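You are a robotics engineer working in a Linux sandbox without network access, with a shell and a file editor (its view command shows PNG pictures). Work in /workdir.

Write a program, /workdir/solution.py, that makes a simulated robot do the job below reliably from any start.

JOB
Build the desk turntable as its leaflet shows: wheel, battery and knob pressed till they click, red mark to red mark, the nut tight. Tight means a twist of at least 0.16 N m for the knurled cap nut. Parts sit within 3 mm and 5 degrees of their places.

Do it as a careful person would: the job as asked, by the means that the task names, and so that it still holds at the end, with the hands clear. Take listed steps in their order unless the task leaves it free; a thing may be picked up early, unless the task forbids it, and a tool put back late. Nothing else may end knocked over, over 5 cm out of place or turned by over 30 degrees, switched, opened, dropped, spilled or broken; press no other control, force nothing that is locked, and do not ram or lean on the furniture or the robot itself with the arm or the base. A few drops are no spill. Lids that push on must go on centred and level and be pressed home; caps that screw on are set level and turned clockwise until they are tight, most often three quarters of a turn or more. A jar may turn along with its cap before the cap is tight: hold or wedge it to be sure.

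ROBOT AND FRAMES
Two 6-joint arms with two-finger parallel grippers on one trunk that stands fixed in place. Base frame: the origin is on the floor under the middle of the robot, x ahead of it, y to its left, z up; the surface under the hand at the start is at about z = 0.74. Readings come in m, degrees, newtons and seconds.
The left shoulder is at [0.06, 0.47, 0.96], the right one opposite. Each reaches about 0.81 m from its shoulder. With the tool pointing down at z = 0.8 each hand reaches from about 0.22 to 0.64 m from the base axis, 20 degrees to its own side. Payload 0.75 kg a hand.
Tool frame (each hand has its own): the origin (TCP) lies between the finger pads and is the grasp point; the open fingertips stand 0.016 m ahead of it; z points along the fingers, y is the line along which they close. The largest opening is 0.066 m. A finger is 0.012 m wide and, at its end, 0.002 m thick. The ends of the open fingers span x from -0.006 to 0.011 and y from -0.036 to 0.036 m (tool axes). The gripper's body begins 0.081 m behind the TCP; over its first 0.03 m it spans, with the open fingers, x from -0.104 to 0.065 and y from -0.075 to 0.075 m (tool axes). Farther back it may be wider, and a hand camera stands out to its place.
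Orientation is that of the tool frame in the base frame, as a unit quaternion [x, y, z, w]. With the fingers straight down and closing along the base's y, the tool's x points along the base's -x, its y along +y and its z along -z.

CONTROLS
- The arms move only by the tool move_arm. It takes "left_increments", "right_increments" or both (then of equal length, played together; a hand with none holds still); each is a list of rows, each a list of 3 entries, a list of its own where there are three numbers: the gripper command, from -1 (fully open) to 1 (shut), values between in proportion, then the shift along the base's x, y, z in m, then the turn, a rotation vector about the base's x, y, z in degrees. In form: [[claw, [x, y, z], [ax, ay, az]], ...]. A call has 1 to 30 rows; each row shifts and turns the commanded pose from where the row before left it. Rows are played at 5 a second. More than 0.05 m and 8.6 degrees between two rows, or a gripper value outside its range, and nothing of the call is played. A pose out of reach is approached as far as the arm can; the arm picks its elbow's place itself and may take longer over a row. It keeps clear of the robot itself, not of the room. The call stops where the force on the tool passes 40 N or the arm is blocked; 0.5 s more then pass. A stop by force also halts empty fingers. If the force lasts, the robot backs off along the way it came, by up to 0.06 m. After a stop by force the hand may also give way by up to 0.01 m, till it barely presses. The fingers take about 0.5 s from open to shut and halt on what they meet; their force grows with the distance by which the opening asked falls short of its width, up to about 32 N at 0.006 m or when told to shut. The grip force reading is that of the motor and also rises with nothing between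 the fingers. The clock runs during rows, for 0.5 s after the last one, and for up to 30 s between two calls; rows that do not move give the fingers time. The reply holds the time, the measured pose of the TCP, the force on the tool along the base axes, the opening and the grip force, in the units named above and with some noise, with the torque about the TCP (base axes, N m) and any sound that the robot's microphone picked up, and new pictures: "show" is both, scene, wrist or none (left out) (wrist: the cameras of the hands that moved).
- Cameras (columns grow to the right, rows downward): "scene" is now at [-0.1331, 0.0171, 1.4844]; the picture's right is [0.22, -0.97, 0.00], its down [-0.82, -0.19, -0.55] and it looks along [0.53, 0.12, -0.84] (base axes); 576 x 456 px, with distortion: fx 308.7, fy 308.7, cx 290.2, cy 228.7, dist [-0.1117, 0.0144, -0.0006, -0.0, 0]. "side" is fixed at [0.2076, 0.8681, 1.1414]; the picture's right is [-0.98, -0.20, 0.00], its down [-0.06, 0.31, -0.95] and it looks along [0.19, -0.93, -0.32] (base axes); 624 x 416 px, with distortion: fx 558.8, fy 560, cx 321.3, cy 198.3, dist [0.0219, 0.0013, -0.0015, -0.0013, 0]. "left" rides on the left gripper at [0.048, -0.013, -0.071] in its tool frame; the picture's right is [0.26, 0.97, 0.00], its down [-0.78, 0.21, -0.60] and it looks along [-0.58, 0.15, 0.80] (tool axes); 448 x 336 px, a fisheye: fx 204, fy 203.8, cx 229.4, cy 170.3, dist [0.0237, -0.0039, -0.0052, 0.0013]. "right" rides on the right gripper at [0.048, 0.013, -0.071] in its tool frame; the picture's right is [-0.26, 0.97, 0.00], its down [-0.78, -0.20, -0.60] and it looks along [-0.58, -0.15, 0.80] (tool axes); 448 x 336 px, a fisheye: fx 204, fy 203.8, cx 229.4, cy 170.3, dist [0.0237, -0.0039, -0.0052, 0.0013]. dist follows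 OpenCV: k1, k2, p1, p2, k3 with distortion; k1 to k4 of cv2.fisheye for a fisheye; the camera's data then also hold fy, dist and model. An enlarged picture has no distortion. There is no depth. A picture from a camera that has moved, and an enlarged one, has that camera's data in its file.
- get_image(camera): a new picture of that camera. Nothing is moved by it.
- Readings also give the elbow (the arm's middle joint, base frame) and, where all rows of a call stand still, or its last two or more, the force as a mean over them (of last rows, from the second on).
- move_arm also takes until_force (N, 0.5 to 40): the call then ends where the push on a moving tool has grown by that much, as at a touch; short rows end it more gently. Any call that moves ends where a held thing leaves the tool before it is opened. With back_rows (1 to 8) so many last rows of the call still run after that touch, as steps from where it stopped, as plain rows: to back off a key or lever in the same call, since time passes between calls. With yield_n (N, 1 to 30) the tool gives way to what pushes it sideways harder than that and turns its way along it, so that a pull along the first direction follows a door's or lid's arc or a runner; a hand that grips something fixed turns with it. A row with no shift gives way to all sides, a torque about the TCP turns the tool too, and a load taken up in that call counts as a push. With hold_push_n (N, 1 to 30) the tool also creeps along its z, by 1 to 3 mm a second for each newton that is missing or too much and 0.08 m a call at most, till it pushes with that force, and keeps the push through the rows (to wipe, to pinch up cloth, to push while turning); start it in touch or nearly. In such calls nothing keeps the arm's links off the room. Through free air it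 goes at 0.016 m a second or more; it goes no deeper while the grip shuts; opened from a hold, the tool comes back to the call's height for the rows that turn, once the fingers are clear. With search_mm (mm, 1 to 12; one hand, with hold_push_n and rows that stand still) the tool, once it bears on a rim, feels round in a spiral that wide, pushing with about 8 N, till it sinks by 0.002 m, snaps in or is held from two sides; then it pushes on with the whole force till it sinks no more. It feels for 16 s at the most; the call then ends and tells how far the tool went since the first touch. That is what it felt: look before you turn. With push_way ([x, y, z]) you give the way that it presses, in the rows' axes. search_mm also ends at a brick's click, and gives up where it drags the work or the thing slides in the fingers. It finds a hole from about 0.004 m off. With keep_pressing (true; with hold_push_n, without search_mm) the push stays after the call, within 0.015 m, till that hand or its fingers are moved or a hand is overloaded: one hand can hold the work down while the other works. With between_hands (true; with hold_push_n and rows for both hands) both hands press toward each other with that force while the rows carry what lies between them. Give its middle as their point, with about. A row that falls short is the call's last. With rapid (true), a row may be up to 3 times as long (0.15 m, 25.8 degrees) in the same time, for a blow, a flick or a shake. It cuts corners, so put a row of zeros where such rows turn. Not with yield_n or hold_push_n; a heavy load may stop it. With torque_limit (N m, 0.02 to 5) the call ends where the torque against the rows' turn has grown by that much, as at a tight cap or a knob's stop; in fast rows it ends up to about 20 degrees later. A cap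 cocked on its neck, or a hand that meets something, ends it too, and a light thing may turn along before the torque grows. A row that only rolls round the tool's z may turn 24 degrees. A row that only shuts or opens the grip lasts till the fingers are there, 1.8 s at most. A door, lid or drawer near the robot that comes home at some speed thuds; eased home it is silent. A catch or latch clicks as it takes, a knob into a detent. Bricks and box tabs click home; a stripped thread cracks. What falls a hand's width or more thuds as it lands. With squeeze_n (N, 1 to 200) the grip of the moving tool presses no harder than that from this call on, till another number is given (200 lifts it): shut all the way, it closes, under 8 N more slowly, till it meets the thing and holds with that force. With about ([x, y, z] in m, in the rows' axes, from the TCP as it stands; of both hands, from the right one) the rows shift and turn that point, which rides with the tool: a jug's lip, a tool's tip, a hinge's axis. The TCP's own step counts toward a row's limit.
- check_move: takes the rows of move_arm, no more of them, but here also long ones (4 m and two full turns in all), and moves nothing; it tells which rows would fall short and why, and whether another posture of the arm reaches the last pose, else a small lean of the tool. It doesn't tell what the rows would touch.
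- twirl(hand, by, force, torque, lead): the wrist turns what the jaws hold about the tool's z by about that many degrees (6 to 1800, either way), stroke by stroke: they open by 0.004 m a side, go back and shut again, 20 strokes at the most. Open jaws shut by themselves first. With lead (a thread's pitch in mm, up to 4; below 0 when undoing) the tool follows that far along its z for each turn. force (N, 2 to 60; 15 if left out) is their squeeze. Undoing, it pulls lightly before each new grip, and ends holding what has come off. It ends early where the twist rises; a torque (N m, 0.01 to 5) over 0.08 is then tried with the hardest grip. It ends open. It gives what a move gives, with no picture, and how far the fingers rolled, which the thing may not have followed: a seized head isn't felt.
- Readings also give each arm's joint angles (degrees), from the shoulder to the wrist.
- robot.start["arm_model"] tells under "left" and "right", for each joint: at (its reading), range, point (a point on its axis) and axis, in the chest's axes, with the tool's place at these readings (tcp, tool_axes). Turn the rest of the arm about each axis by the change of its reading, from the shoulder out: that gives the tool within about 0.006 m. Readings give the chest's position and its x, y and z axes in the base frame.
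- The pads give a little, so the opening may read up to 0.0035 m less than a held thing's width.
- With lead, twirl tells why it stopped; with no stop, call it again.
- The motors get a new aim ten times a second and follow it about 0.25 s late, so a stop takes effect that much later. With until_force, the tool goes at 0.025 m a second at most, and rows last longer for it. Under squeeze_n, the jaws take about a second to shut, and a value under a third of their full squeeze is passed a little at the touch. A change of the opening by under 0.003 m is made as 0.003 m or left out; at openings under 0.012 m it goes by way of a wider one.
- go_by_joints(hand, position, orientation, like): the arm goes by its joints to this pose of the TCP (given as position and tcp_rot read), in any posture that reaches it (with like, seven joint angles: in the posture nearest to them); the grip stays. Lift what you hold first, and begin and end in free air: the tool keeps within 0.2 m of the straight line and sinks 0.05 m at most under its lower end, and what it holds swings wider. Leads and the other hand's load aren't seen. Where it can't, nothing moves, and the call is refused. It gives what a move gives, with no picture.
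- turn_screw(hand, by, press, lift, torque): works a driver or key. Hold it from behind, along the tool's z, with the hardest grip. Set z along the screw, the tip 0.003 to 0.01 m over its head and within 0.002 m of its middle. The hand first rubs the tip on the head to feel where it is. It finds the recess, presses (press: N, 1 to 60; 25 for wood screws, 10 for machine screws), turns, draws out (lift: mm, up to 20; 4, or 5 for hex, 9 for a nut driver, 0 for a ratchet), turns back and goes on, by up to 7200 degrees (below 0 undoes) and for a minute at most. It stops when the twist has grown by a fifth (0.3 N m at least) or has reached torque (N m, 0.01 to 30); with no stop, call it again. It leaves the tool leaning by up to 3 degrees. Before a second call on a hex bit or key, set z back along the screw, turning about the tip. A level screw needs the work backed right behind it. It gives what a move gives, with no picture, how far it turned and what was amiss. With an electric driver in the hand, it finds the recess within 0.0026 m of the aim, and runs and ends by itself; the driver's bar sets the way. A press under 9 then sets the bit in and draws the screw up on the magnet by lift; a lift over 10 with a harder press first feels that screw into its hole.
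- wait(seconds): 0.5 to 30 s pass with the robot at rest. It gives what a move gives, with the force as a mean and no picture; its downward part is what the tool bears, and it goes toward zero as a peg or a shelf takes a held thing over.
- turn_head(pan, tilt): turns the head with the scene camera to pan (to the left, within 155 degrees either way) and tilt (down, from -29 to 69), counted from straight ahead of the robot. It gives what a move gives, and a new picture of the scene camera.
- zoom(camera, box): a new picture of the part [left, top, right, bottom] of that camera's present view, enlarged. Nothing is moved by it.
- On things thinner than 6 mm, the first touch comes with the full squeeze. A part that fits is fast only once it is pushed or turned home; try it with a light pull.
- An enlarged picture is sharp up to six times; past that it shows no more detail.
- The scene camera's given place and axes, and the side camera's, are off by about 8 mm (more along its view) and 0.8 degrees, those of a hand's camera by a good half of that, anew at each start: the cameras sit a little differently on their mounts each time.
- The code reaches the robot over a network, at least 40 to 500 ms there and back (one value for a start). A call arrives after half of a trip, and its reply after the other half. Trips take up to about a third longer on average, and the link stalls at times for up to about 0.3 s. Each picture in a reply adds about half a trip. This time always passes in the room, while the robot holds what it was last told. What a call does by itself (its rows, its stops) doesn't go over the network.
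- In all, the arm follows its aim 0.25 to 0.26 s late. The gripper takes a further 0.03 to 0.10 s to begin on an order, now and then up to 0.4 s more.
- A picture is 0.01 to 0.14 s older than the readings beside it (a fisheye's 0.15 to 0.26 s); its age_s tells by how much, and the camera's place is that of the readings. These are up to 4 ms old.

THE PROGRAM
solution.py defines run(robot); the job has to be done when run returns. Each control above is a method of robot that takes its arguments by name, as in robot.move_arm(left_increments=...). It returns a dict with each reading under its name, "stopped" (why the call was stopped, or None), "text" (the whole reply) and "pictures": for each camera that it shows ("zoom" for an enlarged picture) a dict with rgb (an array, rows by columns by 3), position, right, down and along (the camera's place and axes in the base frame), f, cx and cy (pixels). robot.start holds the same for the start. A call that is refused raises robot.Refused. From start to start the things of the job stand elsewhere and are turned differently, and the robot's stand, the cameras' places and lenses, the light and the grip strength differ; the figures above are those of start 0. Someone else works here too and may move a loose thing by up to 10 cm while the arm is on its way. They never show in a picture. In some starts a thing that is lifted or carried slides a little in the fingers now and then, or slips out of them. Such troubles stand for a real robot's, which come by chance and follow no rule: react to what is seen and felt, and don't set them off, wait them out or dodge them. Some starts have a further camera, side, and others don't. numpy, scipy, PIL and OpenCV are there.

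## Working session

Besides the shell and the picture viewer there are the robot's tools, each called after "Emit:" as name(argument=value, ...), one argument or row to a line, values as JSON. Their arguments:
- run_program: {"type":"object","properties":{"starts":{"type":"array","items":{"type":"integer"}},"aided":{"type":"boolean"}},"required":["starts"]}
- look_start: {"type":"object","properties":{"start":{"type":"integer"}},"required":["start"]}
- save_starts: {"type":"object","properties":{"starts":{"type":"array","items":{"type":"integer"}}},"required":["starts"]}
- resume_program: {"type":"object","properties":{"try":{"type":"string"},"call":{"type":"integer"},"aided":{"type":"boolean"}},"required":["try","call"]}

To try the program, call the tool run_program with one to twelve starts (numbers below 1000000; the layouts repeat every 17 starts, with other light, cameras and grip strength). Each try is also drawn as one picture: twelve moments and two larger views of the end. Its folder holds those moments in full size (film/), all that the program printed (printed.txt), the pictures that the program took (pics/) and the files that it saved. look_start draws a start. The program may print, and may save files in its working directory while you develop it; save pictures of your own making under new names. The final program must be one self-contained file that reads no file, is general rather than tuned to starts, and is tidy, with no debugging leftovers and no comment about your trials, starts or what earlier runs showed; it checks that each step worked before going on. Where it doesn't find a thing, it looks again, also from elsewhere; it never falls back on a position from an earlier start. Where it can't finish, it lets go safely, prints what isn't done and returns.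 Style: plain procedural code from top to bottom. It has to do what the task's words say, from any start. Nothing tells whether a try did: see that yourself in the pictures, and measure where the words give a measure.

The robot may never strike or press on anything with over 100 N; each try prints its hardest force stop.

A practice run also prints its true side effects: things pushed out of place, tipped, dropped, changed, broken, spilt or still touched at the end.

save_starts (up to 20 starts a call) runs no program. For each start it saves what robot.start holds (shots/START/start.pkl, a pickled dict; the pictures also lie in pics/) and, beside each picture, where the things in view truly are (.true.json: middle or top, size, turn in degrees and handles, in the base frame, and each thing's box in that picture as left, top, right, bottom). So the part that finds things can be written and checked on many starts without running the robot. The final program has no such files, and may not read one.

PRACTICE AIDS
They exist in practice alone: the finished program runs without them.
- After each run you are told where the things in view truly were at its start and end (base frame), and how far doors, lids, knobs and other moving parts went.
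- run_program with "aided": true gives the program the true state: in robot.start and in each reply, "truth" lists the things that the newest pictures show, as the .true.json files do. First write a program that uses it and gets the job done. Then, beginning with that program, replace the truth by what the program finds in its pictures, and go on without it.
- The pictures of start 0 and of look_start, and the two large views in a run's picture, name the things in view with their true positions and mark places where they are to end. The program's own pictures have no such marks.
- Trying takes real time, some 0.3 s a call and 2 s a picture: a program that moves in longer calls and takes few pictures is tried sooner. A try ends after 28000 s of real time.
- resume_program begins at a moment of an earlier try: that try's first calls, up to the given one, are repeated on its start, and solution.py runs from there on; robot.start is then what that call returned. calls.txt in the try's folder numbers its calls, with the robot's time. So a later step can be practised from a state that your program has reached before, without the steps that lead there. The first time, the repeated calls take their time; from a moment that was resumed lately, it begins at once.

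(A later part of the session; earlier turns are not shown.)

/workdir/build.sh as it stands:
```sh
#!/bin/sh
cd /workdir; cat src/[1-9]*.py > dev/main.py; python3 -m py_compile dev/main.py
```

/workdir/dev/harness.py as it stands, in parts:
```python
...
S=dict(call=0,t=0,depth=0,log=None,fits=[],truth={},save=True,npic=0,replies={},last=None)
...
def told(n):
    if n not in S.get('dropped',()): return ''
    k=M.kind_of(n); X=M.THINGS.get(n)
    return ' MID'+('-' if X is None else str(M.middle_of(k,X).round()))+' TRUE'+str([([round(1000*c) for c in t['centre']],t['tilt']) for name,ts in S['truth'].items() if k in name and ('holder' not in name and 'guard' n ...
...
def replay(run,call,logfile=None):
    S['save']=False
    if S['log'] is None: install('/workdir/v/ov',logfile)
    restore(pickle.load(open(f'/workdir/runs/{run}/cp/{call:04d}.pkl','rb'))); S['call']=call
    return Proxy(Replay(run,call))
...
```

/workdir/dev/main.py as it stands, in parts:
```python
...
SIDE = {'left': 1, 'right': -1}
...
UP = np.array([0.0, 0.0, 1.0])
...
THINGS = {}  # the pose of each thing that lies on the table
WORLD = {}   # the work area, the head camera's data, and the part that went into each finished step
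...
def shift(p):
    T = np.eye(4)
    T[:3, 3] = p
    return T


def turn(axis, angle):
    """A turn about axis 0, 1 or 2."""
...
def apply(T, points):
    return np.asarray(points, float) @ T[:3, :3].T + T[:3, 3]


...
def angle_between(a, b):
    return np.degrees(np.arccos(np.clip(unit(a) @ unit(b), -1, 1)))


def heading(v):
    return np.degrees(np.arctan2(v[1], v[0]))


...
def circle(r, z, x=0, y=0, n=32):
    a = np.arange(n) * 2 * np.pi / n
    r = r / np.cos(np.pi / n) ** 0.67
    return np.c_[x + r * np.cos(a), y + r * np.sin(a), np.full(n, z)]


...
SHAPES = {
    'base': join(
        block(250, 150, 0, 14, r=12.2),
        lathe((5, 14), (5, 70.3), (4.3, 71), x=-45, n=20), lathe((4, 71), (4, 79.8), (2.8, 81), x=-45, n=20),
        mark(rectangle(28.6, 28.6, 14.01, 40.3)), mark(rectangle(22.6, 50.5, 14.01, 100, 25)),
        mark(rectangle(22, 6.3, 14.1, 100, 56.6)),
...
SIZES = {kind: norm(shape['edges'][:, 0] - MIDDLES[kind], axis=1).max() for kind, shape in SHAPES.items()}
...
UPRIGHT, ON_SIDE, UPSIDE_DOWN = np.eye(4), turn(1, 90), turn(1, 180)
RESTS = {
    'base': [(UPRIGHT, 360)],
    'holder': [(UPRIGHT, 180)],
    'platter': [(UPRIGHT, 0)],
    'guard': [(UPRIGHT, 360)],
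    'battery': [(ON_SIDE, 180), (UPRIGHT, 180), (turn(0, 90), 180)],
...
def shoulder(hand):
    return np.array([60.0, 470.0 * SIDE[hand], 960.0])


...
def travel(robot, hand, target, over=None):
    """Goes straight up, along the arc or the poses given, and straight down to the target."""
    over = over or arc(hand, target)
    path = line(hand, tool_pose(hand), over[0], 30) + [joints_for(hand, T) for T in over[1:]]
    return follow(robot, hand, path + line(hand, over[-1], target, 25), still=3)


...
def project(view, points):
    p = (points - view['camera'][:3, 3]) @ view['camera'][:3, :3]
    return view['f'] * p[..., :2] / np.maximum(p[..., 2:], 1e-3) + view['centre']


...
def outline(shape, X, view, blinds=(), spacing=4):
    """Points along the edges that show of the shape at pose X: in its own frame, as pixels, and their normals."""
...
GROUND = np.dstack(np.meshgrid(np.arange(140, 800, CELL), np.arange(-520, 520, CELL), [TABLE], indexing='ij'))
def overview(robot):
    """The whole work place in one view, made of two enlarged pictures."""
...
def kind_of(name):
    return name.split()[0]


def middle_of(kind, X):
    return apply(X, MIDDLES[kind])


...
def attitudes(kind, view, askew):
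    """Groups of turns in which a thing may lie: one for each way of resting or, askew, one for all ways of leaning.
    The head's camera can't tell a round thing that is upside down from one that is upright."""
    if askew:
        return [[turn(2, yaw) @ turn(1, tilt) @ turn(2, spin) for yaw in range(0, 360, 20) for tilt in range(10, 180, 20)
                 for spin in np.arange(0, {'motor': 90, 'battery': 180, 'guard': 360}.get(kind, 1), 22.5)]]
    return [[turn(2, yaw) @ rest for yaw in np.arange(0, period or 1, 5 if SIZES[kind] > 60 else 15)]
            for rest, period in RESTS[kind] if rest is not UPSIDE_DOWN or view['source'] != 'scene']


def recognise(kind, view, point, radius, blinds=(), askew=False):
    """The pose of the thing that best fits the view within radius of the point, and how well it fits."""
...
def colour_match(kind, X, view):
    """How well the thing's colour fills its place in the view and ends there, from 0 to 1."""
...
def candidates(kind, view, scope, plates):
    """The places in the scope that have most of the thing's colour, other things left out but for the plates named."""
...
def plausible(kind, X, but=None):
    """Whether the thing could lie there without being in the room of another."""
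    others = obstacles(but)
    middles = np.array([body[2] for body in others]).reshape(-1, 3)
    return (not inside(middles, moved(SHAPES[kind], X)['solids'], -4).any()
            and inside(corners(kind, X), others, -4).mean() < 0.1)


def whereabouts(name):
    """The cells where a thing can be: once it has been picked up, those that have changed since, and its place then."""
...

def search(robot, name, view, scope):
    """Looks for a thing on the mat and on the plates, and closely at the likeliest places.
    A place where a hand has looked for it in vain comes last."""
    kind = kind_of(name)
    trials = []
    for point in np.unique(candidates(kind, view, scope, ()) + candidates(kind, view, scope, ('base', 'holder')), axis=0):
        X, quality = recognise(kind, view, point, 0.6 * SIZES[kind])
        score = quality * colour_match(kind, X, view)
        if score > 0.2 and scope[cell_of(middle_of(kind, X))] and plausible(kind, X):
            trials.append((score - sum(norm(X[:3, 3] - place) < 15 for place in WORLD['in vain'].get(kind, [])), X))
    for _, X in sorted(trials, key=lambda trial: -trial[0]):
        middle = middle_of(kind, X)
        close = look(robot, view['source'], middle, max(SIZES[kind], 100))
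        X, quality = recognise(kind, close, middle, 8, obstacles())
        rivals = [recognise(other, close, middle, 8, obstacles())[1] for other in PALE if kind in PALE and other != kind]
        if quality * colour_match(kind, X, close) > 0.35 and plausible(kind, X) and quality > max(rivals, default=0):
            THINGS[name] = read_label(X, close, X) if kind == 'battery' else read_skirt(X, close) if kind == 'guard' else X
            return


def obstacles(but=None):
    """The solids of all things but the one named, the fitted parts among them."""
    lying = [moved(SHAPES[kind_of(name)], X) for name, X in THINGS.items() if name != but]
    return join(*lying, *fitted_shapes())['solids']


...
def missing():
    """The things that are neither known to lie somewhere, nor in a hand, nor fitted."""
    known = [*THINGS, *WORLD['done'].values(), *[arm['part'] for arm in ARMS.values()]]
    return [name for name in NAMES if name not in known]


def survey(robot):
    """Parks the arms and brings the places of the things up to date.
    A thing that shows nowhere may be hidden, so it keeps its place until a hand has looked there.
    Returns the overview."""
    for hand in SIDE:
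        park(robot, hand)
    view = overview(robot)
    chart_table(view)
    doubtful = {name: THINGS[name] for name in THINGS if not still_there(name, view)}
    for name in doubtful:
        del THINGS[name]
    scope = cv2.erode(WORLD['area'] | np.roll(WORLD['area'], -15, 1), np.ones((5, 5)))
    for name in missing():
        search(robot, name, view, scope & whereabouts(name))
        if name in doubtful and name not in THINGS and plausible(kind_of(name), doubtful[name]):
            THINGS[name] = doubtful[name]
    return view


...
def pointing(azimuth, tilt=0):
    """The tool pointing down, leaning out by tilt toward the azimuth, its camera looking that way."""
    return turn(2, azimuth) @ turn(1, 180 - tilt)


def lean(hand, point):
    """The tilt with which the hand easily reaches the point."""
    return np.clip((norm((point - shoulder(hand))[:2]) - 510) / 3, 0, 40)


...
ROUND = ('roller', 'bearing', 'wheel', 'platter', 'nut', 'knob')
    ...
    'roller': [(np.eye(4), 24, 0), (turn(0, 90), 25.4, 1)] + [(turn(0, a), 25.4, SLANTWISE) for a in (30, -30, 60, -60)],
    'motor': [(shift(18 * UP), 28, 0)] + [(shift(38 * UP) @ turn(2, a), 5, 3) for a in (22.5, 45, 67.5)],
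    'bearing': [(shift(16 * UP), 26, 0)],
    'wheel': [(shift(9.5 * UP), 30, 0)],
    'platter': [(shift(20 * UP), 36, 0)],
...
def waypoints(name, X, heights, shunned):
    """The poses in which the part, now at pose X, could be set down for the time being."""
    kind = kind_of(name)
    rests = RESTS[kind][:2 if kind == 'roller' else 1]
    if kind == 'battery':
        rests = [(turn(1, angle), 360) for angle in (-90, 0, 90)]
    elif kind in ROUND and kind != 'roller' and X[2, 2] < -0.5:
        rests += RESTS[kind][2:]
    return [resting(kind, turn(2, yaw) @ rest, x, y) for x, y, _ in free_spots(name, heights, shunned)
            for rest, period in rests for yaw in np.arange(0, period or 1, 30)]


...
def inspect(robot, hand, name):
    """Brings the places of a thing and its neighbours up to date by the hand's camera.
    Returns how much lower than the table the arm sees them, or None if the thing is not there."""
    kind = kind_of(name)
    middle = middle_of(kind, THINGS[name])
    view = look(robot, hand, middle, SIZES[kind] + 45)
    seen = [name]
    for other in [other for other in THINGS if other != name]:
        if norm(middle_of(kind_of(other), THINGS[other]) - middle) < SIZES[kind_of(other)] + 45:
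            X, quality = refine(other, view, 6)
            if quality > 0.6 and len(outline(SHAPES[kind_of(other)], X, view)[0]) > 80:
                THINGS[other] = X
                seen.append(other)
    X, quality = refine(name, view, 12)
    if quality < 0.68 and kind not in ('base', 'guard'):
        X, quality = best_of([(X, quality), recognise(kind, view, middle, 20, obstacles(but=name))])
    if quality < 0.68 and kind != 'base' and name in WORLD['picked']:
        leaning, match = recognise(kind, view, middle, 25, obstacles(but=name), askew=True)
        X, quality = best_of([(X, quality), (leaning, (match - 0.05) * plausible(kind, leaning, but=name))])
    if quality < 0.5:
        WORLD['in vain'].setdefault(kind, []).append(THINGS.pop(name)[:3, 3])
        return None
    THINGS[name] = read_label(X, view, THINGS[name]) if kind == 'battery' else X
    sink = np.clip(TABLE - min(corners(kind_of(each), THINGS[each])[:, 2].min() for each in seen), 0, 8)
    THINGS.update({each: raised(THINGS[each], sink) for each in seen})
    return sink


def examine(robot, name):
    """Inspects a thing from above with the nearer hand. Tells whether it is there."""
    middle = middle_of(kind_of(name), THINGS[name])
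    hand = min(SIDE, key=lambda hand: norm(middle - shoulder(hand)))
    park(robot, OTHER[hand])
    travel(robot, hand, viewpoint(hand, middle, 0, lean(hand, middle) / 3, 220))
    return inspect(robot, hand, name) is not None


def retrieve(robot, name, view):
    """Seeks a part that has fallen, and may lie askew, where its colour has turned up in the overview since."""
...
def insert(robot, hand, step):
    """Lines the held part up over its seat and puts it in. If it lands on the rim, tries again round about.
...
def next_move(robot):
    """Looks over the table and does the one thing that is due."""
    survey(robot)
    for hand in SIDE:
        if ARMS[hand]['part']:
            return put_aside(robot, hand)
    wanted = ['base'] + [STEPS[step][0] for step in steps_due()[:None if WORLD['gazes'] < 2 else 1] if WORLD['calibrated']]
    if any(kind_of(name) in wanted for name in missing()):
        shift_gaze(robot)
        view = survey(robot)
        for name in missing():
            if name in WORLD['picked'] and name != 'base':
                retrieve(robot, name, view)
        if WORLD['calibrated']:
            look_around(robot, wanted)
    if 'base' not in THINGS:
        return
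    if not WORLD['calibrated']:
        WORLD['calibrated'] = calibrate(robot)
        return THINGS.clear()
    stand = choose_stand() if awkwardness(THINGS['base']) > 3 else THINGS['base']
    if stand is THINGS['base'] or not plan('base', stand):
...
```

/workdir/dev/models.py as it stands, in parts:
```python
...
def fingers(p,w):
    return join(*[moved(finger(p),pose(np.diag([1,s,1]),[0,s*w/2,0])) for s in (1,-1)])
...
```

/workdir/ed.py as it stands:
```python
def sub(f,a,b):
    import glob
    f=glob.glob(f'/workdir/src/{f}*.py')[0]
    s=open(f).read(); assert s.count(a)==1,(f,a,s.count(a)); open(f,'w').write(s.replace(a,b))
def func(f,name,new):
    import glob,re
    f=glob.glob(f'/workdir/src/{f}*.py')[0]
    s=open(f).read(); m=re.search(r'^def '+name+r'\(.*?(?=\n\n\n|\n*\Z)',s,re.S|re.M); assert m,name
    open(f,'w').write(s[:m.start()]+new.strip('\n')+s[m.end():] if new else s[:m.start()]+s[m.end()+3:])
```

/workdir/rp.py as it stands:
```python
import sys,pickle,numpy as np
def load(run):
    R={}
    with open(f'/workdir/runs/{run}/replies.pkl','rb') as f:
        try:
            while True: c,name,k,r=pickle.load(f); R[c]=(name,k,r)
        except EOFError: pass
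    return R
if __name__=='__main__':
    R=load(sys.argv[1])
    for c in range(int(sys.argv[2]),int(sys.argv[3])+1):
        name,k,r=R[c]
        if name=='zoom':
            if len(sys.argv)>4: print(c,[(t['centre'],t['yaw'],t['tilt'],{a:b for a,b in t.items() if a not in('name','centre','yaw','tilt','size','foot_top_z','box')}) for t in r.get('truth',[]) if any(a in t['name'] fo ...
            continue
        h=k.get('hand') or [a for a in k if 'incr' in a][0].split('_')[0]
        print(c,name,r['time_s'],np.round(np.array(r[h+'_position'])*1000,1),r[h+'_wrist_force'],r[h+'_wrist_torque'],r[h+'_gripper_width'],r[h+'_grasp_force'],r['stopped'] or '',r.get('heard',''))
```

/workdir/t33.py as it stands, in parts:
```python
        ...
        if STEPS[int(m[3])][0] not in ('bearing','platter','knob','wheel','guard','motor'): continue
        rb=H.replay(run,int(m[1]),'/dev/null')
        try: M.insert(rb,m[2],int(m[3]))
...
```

```bash
cd /workdir && ./dl 028_start78 | head -42
```

```text
77 DROP guard 4 18 <353,-189,851 t2 y-47>
83 search guard . .  None MID- TRUE[([284, -212, 764], 135)]
86 retrieve guard .
88 inspect guard -> 2.29 [[0.71]] <299,-205,787 t52 y174> MID[ 278. -212. 771.] TRUE[([284, -212, 764], 135)]
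88 look_around 
105 search guard . .  None MID- TRUE[([284, -212, 764], 135)]
162 pick -> {hand=left width=10 pick=<549,31,804 t30 y152> put=<349,46,805 t30 y152> place=None cost=1.89 pose=<554,-14,740 t0 y-88>} 
171 search guard . .  None MID- TRUE[([284, -212, 764], 135)]
177 pick -> {hand=left width=24 pick=<472,239,762 t0 y150> put=<310,70,780 t0 y135> place=None cost=0.00 pose=<470,240,751 t89 y51>} 
195 search guard . .  None MID- TRUE[([284, -212, 764], 135)]
203 pick -> {hand=left width=24 pick=<363,201,763 t0 y79> put=<394,50,780 t0 y-165> place=None cost=0.08 pose=<364,204,752 t89 y-106>} 
221 search guard . .  None MID- TRUE[([284, -212, 764], 135)]
228 pick -> {hand=left width=25.40 pick=<430,196,762 t7 y-180> put=<326,-9,780 t37 y165> place=None cost=6.28 pose=<426,196,751 t89 y-109>} 
247 search guard . .  None MID- TRUE[([284, -212, 764], 135)]
253 pick -> {hand=left width=28 pick=<530,244,769 t14 y120> put=<404,-21,776 t14 y135> place=None cost=0.94 pose=<530,244,740 t0 y30>} 
257 DROP motor 12 13 <402,-31,810 t16 y132>
263 search guard . .  None MID- TRUE[([284, -212, 764], 135)]
264 search motor . .  <399,-24,753 t2 y43> MID[399. -23. 774.] TRUE[([406, -25, 768], 0)]
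266 inspect motor -> 0.82 [[0.72, 0.72]] <402,-24,751 t2 y45> MID[403. -24. 771.] TRUE[([406, -25, 768], 0)]
269 pick -> {hand=right width=28 pick=<404,-23,779 t4 y-136> put=<405,-21,776 t7 y-135> place=None cost=0.18 pose=<402,-24,750 t2 y45>} 
273 DROP motor 5 5 <408,-21,795 t8 y-132>
279 search guard . .  None MID- TRUE[([284, -212, 764], 135)]
280 search motor . .  <403,-22,767 t88 y-113> MID[391. -38. 768.] TRUE[([394, -40, 769], 89)]
280 plan motor  
280 make_room motor <40,0,7 t0 y0>
282 inspect motor -> 1.90 [[0.79, 0.69]] <404,-23,769 t88 y-114> MID[392. -39. 770.] TRUE[([394, -40, 769], 89)]
282 plan motor  
287 make_room motor <40,0,7 t0 y0>
289 inspect motor -> 2.08 [[0.82, 0.68]] <403,-23,770 t88 y-115> MID[391. -40. 771.] TRUE[([394, -40, 769], 89)]
289 plan motor  
294 make_room motor <40,0,7 t0 y0>
296 inspect motor -> 1.69 [[0.81, 0.68]] <403,-23,770 t88 y-107> MID[392. -40. 771.] TRUE[([394, -40, 769], 89)]
296 plan motor  
301 search guard . .  None MID- TRUE[([284, -212, 764], 135)]
301 plan motor  
301 make_room motor <40,0,7 t0 y0>
303 inspect motor -> 1.88 [[0, 0.68]] <403,-24,771 t88 y-78> MID[391. -40. 772.] TRUE[([394, -40, 769], 89)]
303 plan motor  
308 make_room motor <40,0,7 t0 y0>
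310 inspect motor -> 1.88 [[0.81, 0.69]] <401,-26,773 t87 y-78> MID[389. -42. 774.] TRUE[([394, -40, 769], 89)]
310 plan motor  
315 make_room motor <40,0,7 t0 y0>
```

```bash
cd /workdir && ./mo 3 1 runs/028_start76/ov/0310* runs/028_start76/ov/0316* runs/028_start76/ov/0323* runs/028_start78/ov/0282* runs/028_start78/ov/0088* runs/028_start78/ov/0266*; ./dl 028_start72 | grep -v "= pick\| pick -> {" | head -40
```

```text
93 DROP wheel 4 10 <427,127,807 t2 y151>
100 search wheel . .  <423,126,740 t0 y0> MID[423. 127. 747.] TRUE[([425, 126, 747], 0)]
109 DROP motor 3 11 <372,-24,818 t6 y-97>
116 search motor . .  <362,-35,753 t89 y-16> MID[366. -55. 754.] TRUE[([368, -56, 754], 90)]
118 inspect wheel -> 3.23 [[0.83, 0.81, 0.8]] <423,126,741 t0 y-1> MID[423. 127. 749.] TRUE[([425, 126, 747], 0)]
135 inspect motor -> 0.57 [[0.69]] <361,-34,754 t89 y-140> MID[365. -54. 754.] TRUE[([368, -56, 754], 90)]
143 DROP motor 11 25 <419,-144,817 t41 y-148>
151 search motor . .  <308,-26,753 t88 y-150> MID[292. -38. 754.] TRUE[([295, -40, 754], 90)]
153 inspect motor -> 1.59 [[0.69]] <308,-27,754 t86 y-136> MID[292. -39. 755.] TRUE[([295, -40, 754], 90)]
162 DROP motor 12 20 <414,-234,820 t3 y149>
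170 search motor . .  <395,-296,754 t88 y-171> MID[ 413. -305. 754.] TRUE[([410, -302, 754], 90)]
186 plan roller 3  
195 DROP roller 1 6 19 <418,205,818 t2 y-163>
202 search roller 1 . .  <414,211,751 t89 y11> MID[414. 211. 752.] TRUE[([610, 177, 764], 11), ([493, 170, 764], 34), ([415, 211, 752], 8)]
202 plan roller 3  
204 inspect roller 1 -> 3.89 [[0.94, 0.81, 0.69]] <413,211,754 t89 y4> MID[414. 211. 754.] TRUE[([610, 177, 764], 11), ([493, 170, 764], 34), ([415, 2
225 plan roller 3  
266 plan roller 3  
266 make_room roller 3 <-20,-43,29 t90 y-60>
293 inspect motor -> 0.00 [[0.73]] <425,-311,755 t89 y-12> MID[ 408. -302. 755.] TRUE[([410, -302, 754], 90)]
293 plan motor None  
293 pick  
298 search motor . .  <395,-296,754 t88 y-164> MID[ 413. -305. 754.] TRUE[([410, -302, 754], 90)]
300 inspect motor -> 0.00 [[0.74]] <425,-311,755 t89 y-11> MID[ 408. -302. 755.] TRUE[([410, -302, 754], 90)]
300 plan motor None  
300 pick  
304 plan motor  
304 make_room motor <40,0,7 t0 y0>
306 inspect motor -> 5.58 [[0.6]] <400,-297,755 t88 y126> MID[ 419. -305. 755.] TRUE[([410, -302, 754], 90)]
309 inspect motor -> 0.00 [[0.76]] <426,-310,755 t89 y-67> MID[ 408. -302. 755.] TRUE[([410, -302, 754], 90)]
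309 plan motor None  
309 pick  
313 plan motor  
313 make_room motor <40,0,7 t0 y0>
315 inspect motor -> 3.41 [[0.61]] <399,-297,755 t88 y139> MID[ 418. -305. 754.] TRUE[([410, -302, 754], 90)]
318 inspect motor -> 0.00 [[0.77]] <426,-310,755 t89 y-55> MID[ 408. -302. 755.] TRUE[([410, -302, 754], 90)]
318 plan motor None  
318 pick  
322 plan motor  
322 make_room motor <40,0,7 t0 y0>
```

View /workdir/v/a.png

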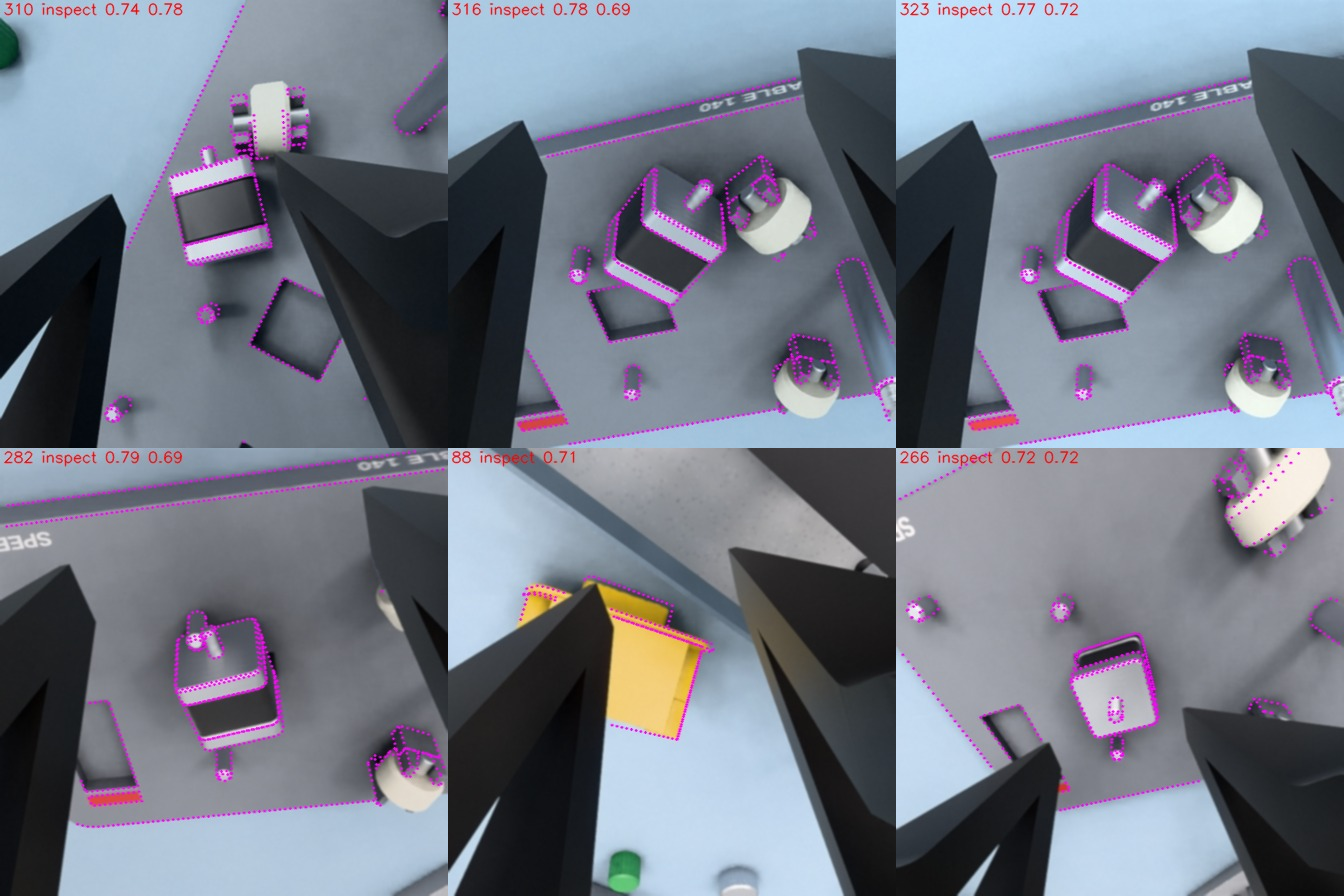

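```bash
cd /workdir && ./lg 017_start3 190 204 "advance" | tail -1; ./dl 028_start72 330 | grep -v " pick -> {" | grep -v "motor" | head -32; echo; ./dl 028_start79 | grep -v " pick -> {" | grep  "DROP\|platter\|<<" | head -30
```

```text
196 advance motor 3
468 insert  
510 << move_arm stopped in row 6 (right hand): the held thing the tool; 
552 DROP bearing 9 9 <338,53,864 t2 y128>
559 search bearing . .  <337,57,753 t0 y7> MID[337. 58. 767.] TRUE[([338, 56, 769], 0)]
561 inspect bearing -> 0.03 [[0.67, 0.81]] <337,56,754 t0 y6> MID[337. 57. 768.] TRUE[([338, 56, 769], 0)]
569 DROP bearing 5 5 <336,52,867 t2 y112>
577 search bearing . .  <335,59,753 t0 y-2> MID[335. 60. 767.] TRUE[([336, 59, 769], 0)]
579 inspect bearing -> 0.00 [[0.57, 0.8]] <335,59,754 t0 y-3> MID[335. 59. 768.] TRUE[([336, 59, 769], 0)]
603 inspect wheel -> 0.70 [[0.76]] <379,217,740 t0 y26> MID[379. 217. 747.] TRUE[([380, 217, 747], 0)]
619 audit 
638 DROP platter 2 15 <584,-272,815 t14 y-167>
645 search platter . .  <576,-277,737 t0 y1> MID[ 576. -277. 753.] TRUE[([579, -276, 755], 0)]
647 inspect platter -> 2.33 [[0.9]] <576,-276,740 t0 y2> MID[ 577. -276. 755.] TRUE[([579, -276, 755], 0)]
655 DROP platter 8 15 <493,-84,833 t14 y-160>
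662 search platter . .  <505,-99,740 t9 y-1> MID[506. -97. 755.] TRUE[([501, -96, 766], 10)]
664 inspect platter -> 8.00 [[0.79]] <498,-95,765 t9 y168> MID[497. -98. 751.] TRUE[([501, -96, 766], 10)]
664 plan platter None  
664 pick  
669 search platter . .  <505,-99,740 t9 y-1> MID[506. -97. 755.] TRUE[([501, -96, 766], 10)]
671 inspect platter  [[0.51]] None MID- TRUE[([501, -96, 766], 10)]
671 pick  
676 search platter . .  <505,-99,740 t9 y-1> MID[506. -97. 755.] TRUE[([501, -96, 766], 10)]
678 inspect platter -> 8.00 [[0.6]] <496,-96,766 t9 y163> MID[495. -99. 752.] TRUE[([501, -96, 766], 10)]
678 plan platter None  
678 pick  
683 search platter . .  <505,-99,740 t9 y-1> MID[506. -97. 755.] TRUE[([501, -96, 766], 10)]
685 inspect platter -> 8.00 [[0.73]] <497,-95,765 t9 y160> MID[497. -98. 751.] TRUE[([501, -96, 766], 10)]
685 plan platter None  
685 pick  
690 search platter . .  <505,-99,740 t9 y-1> MID[506. -97. 756.] TRUE[([501, -96, 766], 10)]
692 inspect platter -> 8.00 [[0.6]] <498,-95,766 t10 y-174> MID[497. -98. 751.] TRUE[([501, -96, 766], 10)]
692 plan platter None  

76 DROP motor 9 10 <454,-199,814 t6 y-152>
110 DROP nut 1 13 <438,22,788 t12 y139>
157 DROP roller 3 2 8 <305,198,805 t2 y123>
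262 plan platter .  
272 DROP guard 5 10 <385,-249,862 t1 y-134>
315 DROP motor 17 18 <406,-44,807 t45 y33>
343 DROP motor 1 12 <407,-32,810 t3 y-95>
406 DROP bearing 2 10 <372,198,812 t3 y141>
422 DROP bearing 9 10 <355,35,874 t3 y128>
491 DROP platter 5 13 <519,-163,836 t13 y-162>
498 search platter . .  <528,-172,738 t0 y-1> MID[ 528. -172. 753.] TRUE[([524, -175, 755], 0)]
500 inspect platter -> 3.13 [[0.91]] <527,-172,740 t0 y0> MID[ 528. -172. 756.] TRUE[([524, -175, 755], 0)]
507 DROP platter 7 10 <417,-20,878 t13 y-152>
515 search platter . .  None MID- TRUE[([430, -28, 802], 30)]
520 search platter . .  None MID- TRUE[([430, -28, 802], 30)]
520 retrieve platter .
522 inspect platter  [[0.57, 0.34]] None MID- TRUE[([430, -28, 802], 30)]
526 inspect platter  [[0.58, 0.37]] None MID- TRUE[([430, -28, 802], 30)]
532 search platter . .  None MID- TRUE[([430, -28, 802], 30)]
534 search platter . .  None MID- TRUE[([430, -28, 802], 30)]
537 search platter . .  None MID- TRUE[([430, -28, 802], 30)]
539 search platter . .  None MID- TRUE[([430, -28, 802], 30)]
544 search platter . .  None MID- TRUE[([430, -28, 802], 30)]
546 search platter . .  None MID- TRUE[([430, -28, 802], 30)]
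548 search platter . .  None MID- TRUE[([430, -28, 802], 30)]
550 search platter . .  None MID- TRUE[([430, -28, 802], 30)]
564 search platter . .  None MID- TRUE[([430, -28, 802], 30)]
569 search platter . .  None MID- TRUE[([430, -28, 802], 30)]
569 retrieve platter .
571 inspect platter  [[0.55, 0.29]] None MID- TRUE[([430, -28, 802], 30)]
```

```bash
cd /workdir && ./mo 3 1 runs/028_start72/ov/0664* runs/028_start72/ov/0671* runs/028_start79/ov/0522* runs/028_start79/ov/0526* runs/028_start79/ov/0571* runs/028_start72/ov/0561*; ./dl 028_start72 440 515 | cut -c1-120; grep -n "guard" runs/028_start79/log.txt | grep -v "= search\|plan" | sed -E 's/ +/ /g' | cut -c1-170 | sed -n 1,14p
```

```text
468 insert  
482 search motor . .  <470,-287,754 t88 y168> MID[ 489. -296. 754.] TRUE[([485, -293, 754], 90)]
484 inspect motor -> 2.99 [[0.92, 0.72]] <500,-300,754 t89 y-47> MID[ 482. -293. 754.] TRUE[([485, -293, 754], 90)]
486 inspect motor -> 1.45 [[0.73, 0.72]] <501,-299,756 t89 y-78> MID[ 483. -292. 756.] TRUE[([485, -293, 754], 90)]
503 inspect motor -> 0.00 [[0, 0.74]] <493,-85,740 t0 y89> MID[494. -85. 760.] TRUE[([496, -86, 760], 0)]
508 pick -> {hand=right width=28 pick=<493,-85,769 t14 y179> put=<341,-27,776 t14 y-175> place=None cost=0.42 pose=<493,
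510 << move_arm stopped in row 6 (right hand): the held thing the tool; 
375:[ 262 525.5] advance guard 8 <382.9,2.8,739.9 t0.2 y-54> .
376:[ 262 525.5] pick guard <412.7,-37.5,753.7 t0.2 y-54> .
379:[ 264 531.9] = inspect right guard -> 0.22 [[0.75, 0.75]] <421.2,-317.8,740.2 t0.7 y-50>
391:[ 272 549.7] DROP guard 5 10 <385.3,-249.6,862.9 t1.3 y-134>
400:[ 279 557.3] = survey -> . missing ['guard']
402:[ 282 561.8] = survey -> . missing ['guard']
403:[ 282 561.8] retrieve guard .
404:[ 282 561.8] examine guard
406:[ 284 567.4] = inspect right guard -> None [[0.54]] None MID- TRUE[([86, -201, 64], 90)]
453:[ 322 649.0] = survey -> . missing ['guard', 'motor']
456:[ 326 652.9] = survey -> . missing ['guard', 'motor']
457:[ 326 652.9] retrieve guard .
458:[ 326 652.9] examine guard
460:[ 328 659.5] = inspect right guard -> None [[0.42]] None MID- TRUE[([86, -201, 64], 90)]
```

View /workdir/v/a.png

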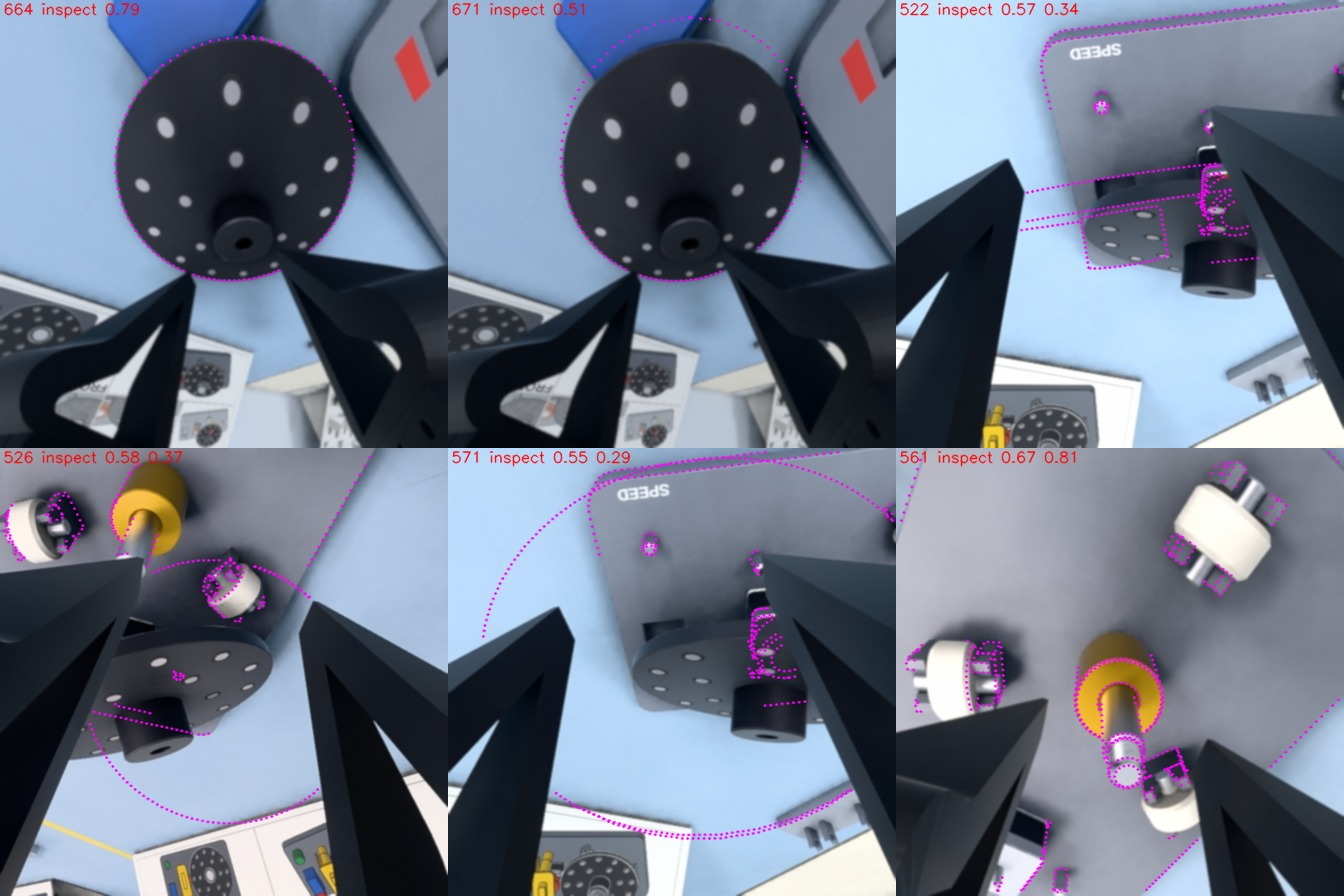

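```bash
cd /workdir && cp dev/main.py dev/main028.py && W=140 ./lg 028_start72 330 470 "advance [a-z]|pick ->|insert|find_held|plan motor [-N]" | head -24; cat > e2.py <<'E'
from ed import *
func(8,'retrieve','')
func(8,'examine','''def examine(robot, name):
    """Inspects a thing from above with the nearer hand, clear of the fingers. Tells whether it is there."""
    middle = middle_of(kind_of(name), THINGS[name])
    hand = min(SIDE, key=lambda hand: norm(middle - shoulder(hand)))
    T = pointing(heading(middle - shoulder(hand)), 0.7 * lean(hand, middle))
    travel(robot, hand, shift(middle - apply(T, [30, 0, 90 + SIZES[kind_of(name)]])) @ T)
    return inspect(robot, hand, name) is not None
''')
sub(9,"""        view = survey(robot)
        for name in missing():
            if name in WORLD['picked'] and name != 'base':
                retrieve(robot, name, view)
""","""        survey(robot)
""")
sub(5,"""            THINGS[name] = doubtful[name]
    return view
""","""            THINGS[name] = doubtful[name]
""")
sub(5,"""looked there.
    Returns the overview.\"\"\"""","""looked there.\"\"\"""")
sub(5,"""        search(robot, name, view, scope & whereabouts(name))
""","""        search(robot, name, view, scope & whereabouts(name))
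        if name not in THINGS and may_lean(name):
            search(robot, name, view, WORLD['around'] & whereabouts(name), askew=True)
""")
sub(5,"def search(robot, name, view, scope):",'''def may_lean(name):
    """Whether the thing may have slipped from a hand, and so lie askew."""
    return name in WORLD['picked'] and name != 'base'


def search(robot, name, view, scope, askew=False):''')
sub(5,"X, quality = recognise(kind, view, point, 0.6 * SIZES[kind])","X, quality = recognise(kind, view, point, 0.6 * SIZES[kind], (), askew)")
sub(5,"X, quality = recognise(kind, close, middle, 8, obstacles())\n","X, quality = recognise(kind, close, middle, 8, obstacles(), askew)\n")
sub(8,"kind != 'base' and name in WORLD['picked']:","may_lean(name):")
sub(5,"""for yaw in range(0, 360, 20) for tilt in range(10, 180, 20)
""","""for yaw in range(0, 360, 20)
                 for tilt in range(10, 80 if kind == 'platter' else 180, 20)
""")
sub(6,"""    elif kind in ROUND and kind != 'roller' and X[2, 2] < -0.5:
        rests += RESTS[kind][2:]
""","""    elif kind != 'roller' and X[2, 2] < 0.5:
        rests += [(rest, 360) for rest, _ in RESTS[kind] if rest is ON_SIDE]
""")
sub(6,"""    'motor': [(shift(18 * UP), 28, 0)] + [(shift(38 * UP) @ turn(2, a), 5, 3) for a in (22.5, 45, 67.5)],
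    'bearing': [(shift(16 * UP), 26, 0)],
""","""    'motor': [(shift(18 * UP), 28, 0), (shift(20 * UP) @ turn(0, 90), 40, 3)]
    + [(shift(38 * UP) @ turn(2, a), 5, 3) for a in (22.5, 45, 67.5)],
    'bearing': [(shift(16 * UP), 26, 0), (shift(13.5 * UP) @ turn(0, 90), 27, 3)],
""")
E
python3 e2.py && ./build.sh && cat > t34.py <<'E'
# offline: askew search on the recorded overview
import sys,time; sys.path.insert(0,'dev')
import harness as H, numpy as np, cv2
import main as M
from main import *
run,call,name=sys.argv[1],int(sys.argv[2]),sys.argv[3]; kind=kind_of(name)
rb=H.replay(run,call,'/dev/null'); H.S['dropped']={name}
class Stop(BaseException): pass
s0=M.search
def s(robot,n,view,scope,askew=False):
    if n!=name: return s0(robot,n,view,scope,askew)
    im=view['image'].clip(0,255).astype('u1')
    px=project(view,GROUND[whereabouts(n)>0]+20*UP)[::5]
    for u in px: cv2.circle(im,(int(u[0]),int(u[1])),0,(0,255,0),-1)
    for askew in (0,1):
      for point in np.unique(candidates(kind, view, scope, ()) + candidates(kind, view, scope, ('base', 'holder')), axis=0):
        t=time.time(); X,q=recognise(kind,view,point,0.6*SIZES[kind],(),askew)
        print(askew,point,middle_of(kind,X),round(angle_between(X[:3,2],UP)),round(q,2),round(colour_match(kind,X,view),2),plausible(kind,X),round(time.time()-t,1))
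        if askew:
            for u in outline(SHAPES[kind],X,view,(),3)[1]: cv2.circle(im,(int(u[0]),int(u[1])),0,(255,0,255),-1)
    print(H.told(n)); cv2.imwrite(f'v/s{run[-2:]}.png',im[...,::-1]); raise Stop
M.search=s
try: M.next_move(rb)
except Stop: pass
E
for x in "028_start79 510 platter" "028_start72 658 platter" "028_start78 80 guard"; do set -- $x; c=$(ls runs/$1/cp | sed 's/.pkl//' | awk -v n=$2 '$1+0>=n-2{print $1+0; exit}'); echo $1 $c; python3 t34.py $1 $c $3; done
```

```text
333 plan motor -> {hand=right width=28 pick=<423.2,-307.3,762.9 t54.1 y-22> put=<344.8,-37.8,775.0 t37.3 y94> place=None cost=6.55} 
333 advance motor 3
333 plan motor None -> {hand=right width=28 pick=<423.2,-307.3,762.9 t54.1 y-22> put=<344.8,-37.8,775.0 t37.3 y94> place=None cost=6.55} 
339 pick -> {hand=right width=28 pick=<418.6,-306.5,762.2 t52.6 y-24> put=<344.8,-37.8,775.0 t37.3 y94> place=None cost=6.55 pose=<395.5,-29
342 insert 3
343 find_held [[0.59]] [-9.7 -2.1 28. ] z[ 33.8 1.7 -46.2] w27.0
353 find_held [[0.67]] [-10. -2.1 28.4] z[ 34.7 1.7 -45.6] w27.0
363 find_held [[0.68]] [-9.9 -2.1 28.4] z[ 34.7 1.7 -45.6] w27.0
374 find_held [[0.68]] [-9.9 -2.1 28.3] z[ 34.7 1.7 -45.6] w27.0
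383 find_held [[0.68]] [-9.9 -2.1 28.3] z[ 34.7 1.7 -45.6] w27.0
390 find_held [[0.68]] [-9.9 -2.1 28.3] z[ 34.7 1.7 -45.6] w27.0
401 find_held [[0.67]] [-11.3 -2. 27.7] z[ 35.2 1.6 -45.2] w27.0
410 find_held [[0.65]] [-12. -2.1 26.8] z[ 35.7 1.7 -44.8] w27.0
417 find_held [[0.65]] [-12. -2.1 26.8] z[ 35.7 1.7 -44.8] w27.0
425 find_held [[0.65]] [-13.1 -2.1 24.4] z[ 36.6 1.7 -44. ] w27.0
433 find_held [[0.65]] [-13. -2.1 24.4] z[ 36.6 1.7 -44. ] w27.0
439 find_held [[0.65]] [-13. -2.1 24.4] z[ 36.6 1.7 -44. ] w27.0
447 find_held [[0.64]] [-13.7 -2.1 25.2] z[ 36.6 1.7 -44. ] w27.0
459 find_held [[0.65]] [-13. -2.1 24.4] z[ 36.6 1.7 -44. ] w27.0
468 insert 
028_start79 509
0 [450.   8. 754.] [457.4 -24.7 768.9] 0 0.34 0.84 True 0.0
0 [462. -64. 754.] [457.  -25.5 769. ] 0 0.33 0.85 True 0.0
0 [474.  26. 754.] [457.1 -22.1 754.9] 0 0.31 0.86 False 0.0
0 [480. -94. 754.] [448.8 -45.1 754.9] 1 0.19 0.83 False 0.0
1 [450.   8. 754.] [435.8 -24.9 798.4] 31 0.82 0.75 True 0.2
1 [462. -64. 754.] [434.7 -24.8 799.7] 31 0.82 0.75 True 0.2
1 [474.  26. 754.] [441.2 -25.2 791.4] 30 0.81 0.75 True 0.1
1 [480. -94. 754.] [423.3 -73.  788.1] 28 0.43 0.74 True 0.1
 MID- TRUE[([430, -28, 802], 30)]
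028_start72 657
0 [478. -76. 754.] [504.1 -97.8 755.1] 2 0.5 0.9 True 0.0
0 [480. -74. 754.] [506.9 -96.7 754.9] 4 0.69 0.88 True 0.0
0 [ 522. -116.  754.] [506.9 -96.8 754.9] 4 0.7 0.88 True 0.0
1 [478. -76. 754.] [500.6 -96.4 762.6] 10 0.87 0.9 True 0.2
1 [480. -74. 754.] [499.  -96.1 764.6] 10 0.86 0.9 True 0.1
1 [ 522. -116.  754.] [500.7 -96.4 762.4] 10 0.87 0.9 True 0.1
 MID- TRUE[([501, -96, 766], 10)]
028_start78 79
0 [ 270. -184.  768.] [ 233.6 -200.9  767.9] 3 0.43 0.18 True 0.0
1 [ 270. -184.  768.] [ 282.1 -209.3  767.2] 135 0.72 0.62 True 1.8
 MID- TRUE[([284, -212, 764], 135)]
```

```bash
cd /workdir && ./mo 3 1 runs/028_start72/ov/0343* runs/028_start72/ov/0353* runs/028_start72/ov/0354*; python3 rp.py 028_start72 343 354 motor | grep "\[(" | cut -c1-70; W=120 ./lg 028_start72 342 362 | grep -v "^3.. glide" | head -20
```

```text
343 [([0.346, -0.033, 0.78], -86.0, 179, {})]
344 [([0.345, -0.033, 0.78], -86.0, 179, {})]
353 [([0.344, -0.03, 0.776], -85.0, 178, {})]
354 [([0.344, -0.03, 0.776], -85.0, 178, {})]
342 travel err[-1. -1.6 -2.9 -0.5 0.4 -0.3] F[ 0.5 -0.5 1.2]
342 mount 3
342 insert 3
343 find_held [[0.59]] [-9.7 -2.1 28. ] z[ 33.8 1.7 -46.2] w27.0
344 find_base <40.3,0.0,7.5 t0.0 y0> False -> . [[0.7]] <338.6,12.0,739.2 t0.2 y-86>
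350 settle err[-0.4 0.6 -0.4 0.2 -0. 0. ] F[ 1.9 3.2 -5.1]
351 lower_in motor <343.8,-36.6,775.3 t36.1 y96> -> False 
353 find_held [[0.67]] [-10. -2.1 28.4] z[ 34.7 1.7 -45.6] w27.0
354 find_base <40.3,0.0,7.5 t0.0 y0> False -> . [[0.72]] <339.0,11.8,739.3 t0.2 y-85>
358 settle err[-0.4 0.1 0.4 0.1 0.1 0.1] F[-0.3 -0.7 1.2]
358 wiggle_in <344.3,-37.5,781.1 t37.2 y96>
360 wiggle_in 
361 lower_in motor <344.3,-37.5,775.6 t37.2 y96> -> False 
```

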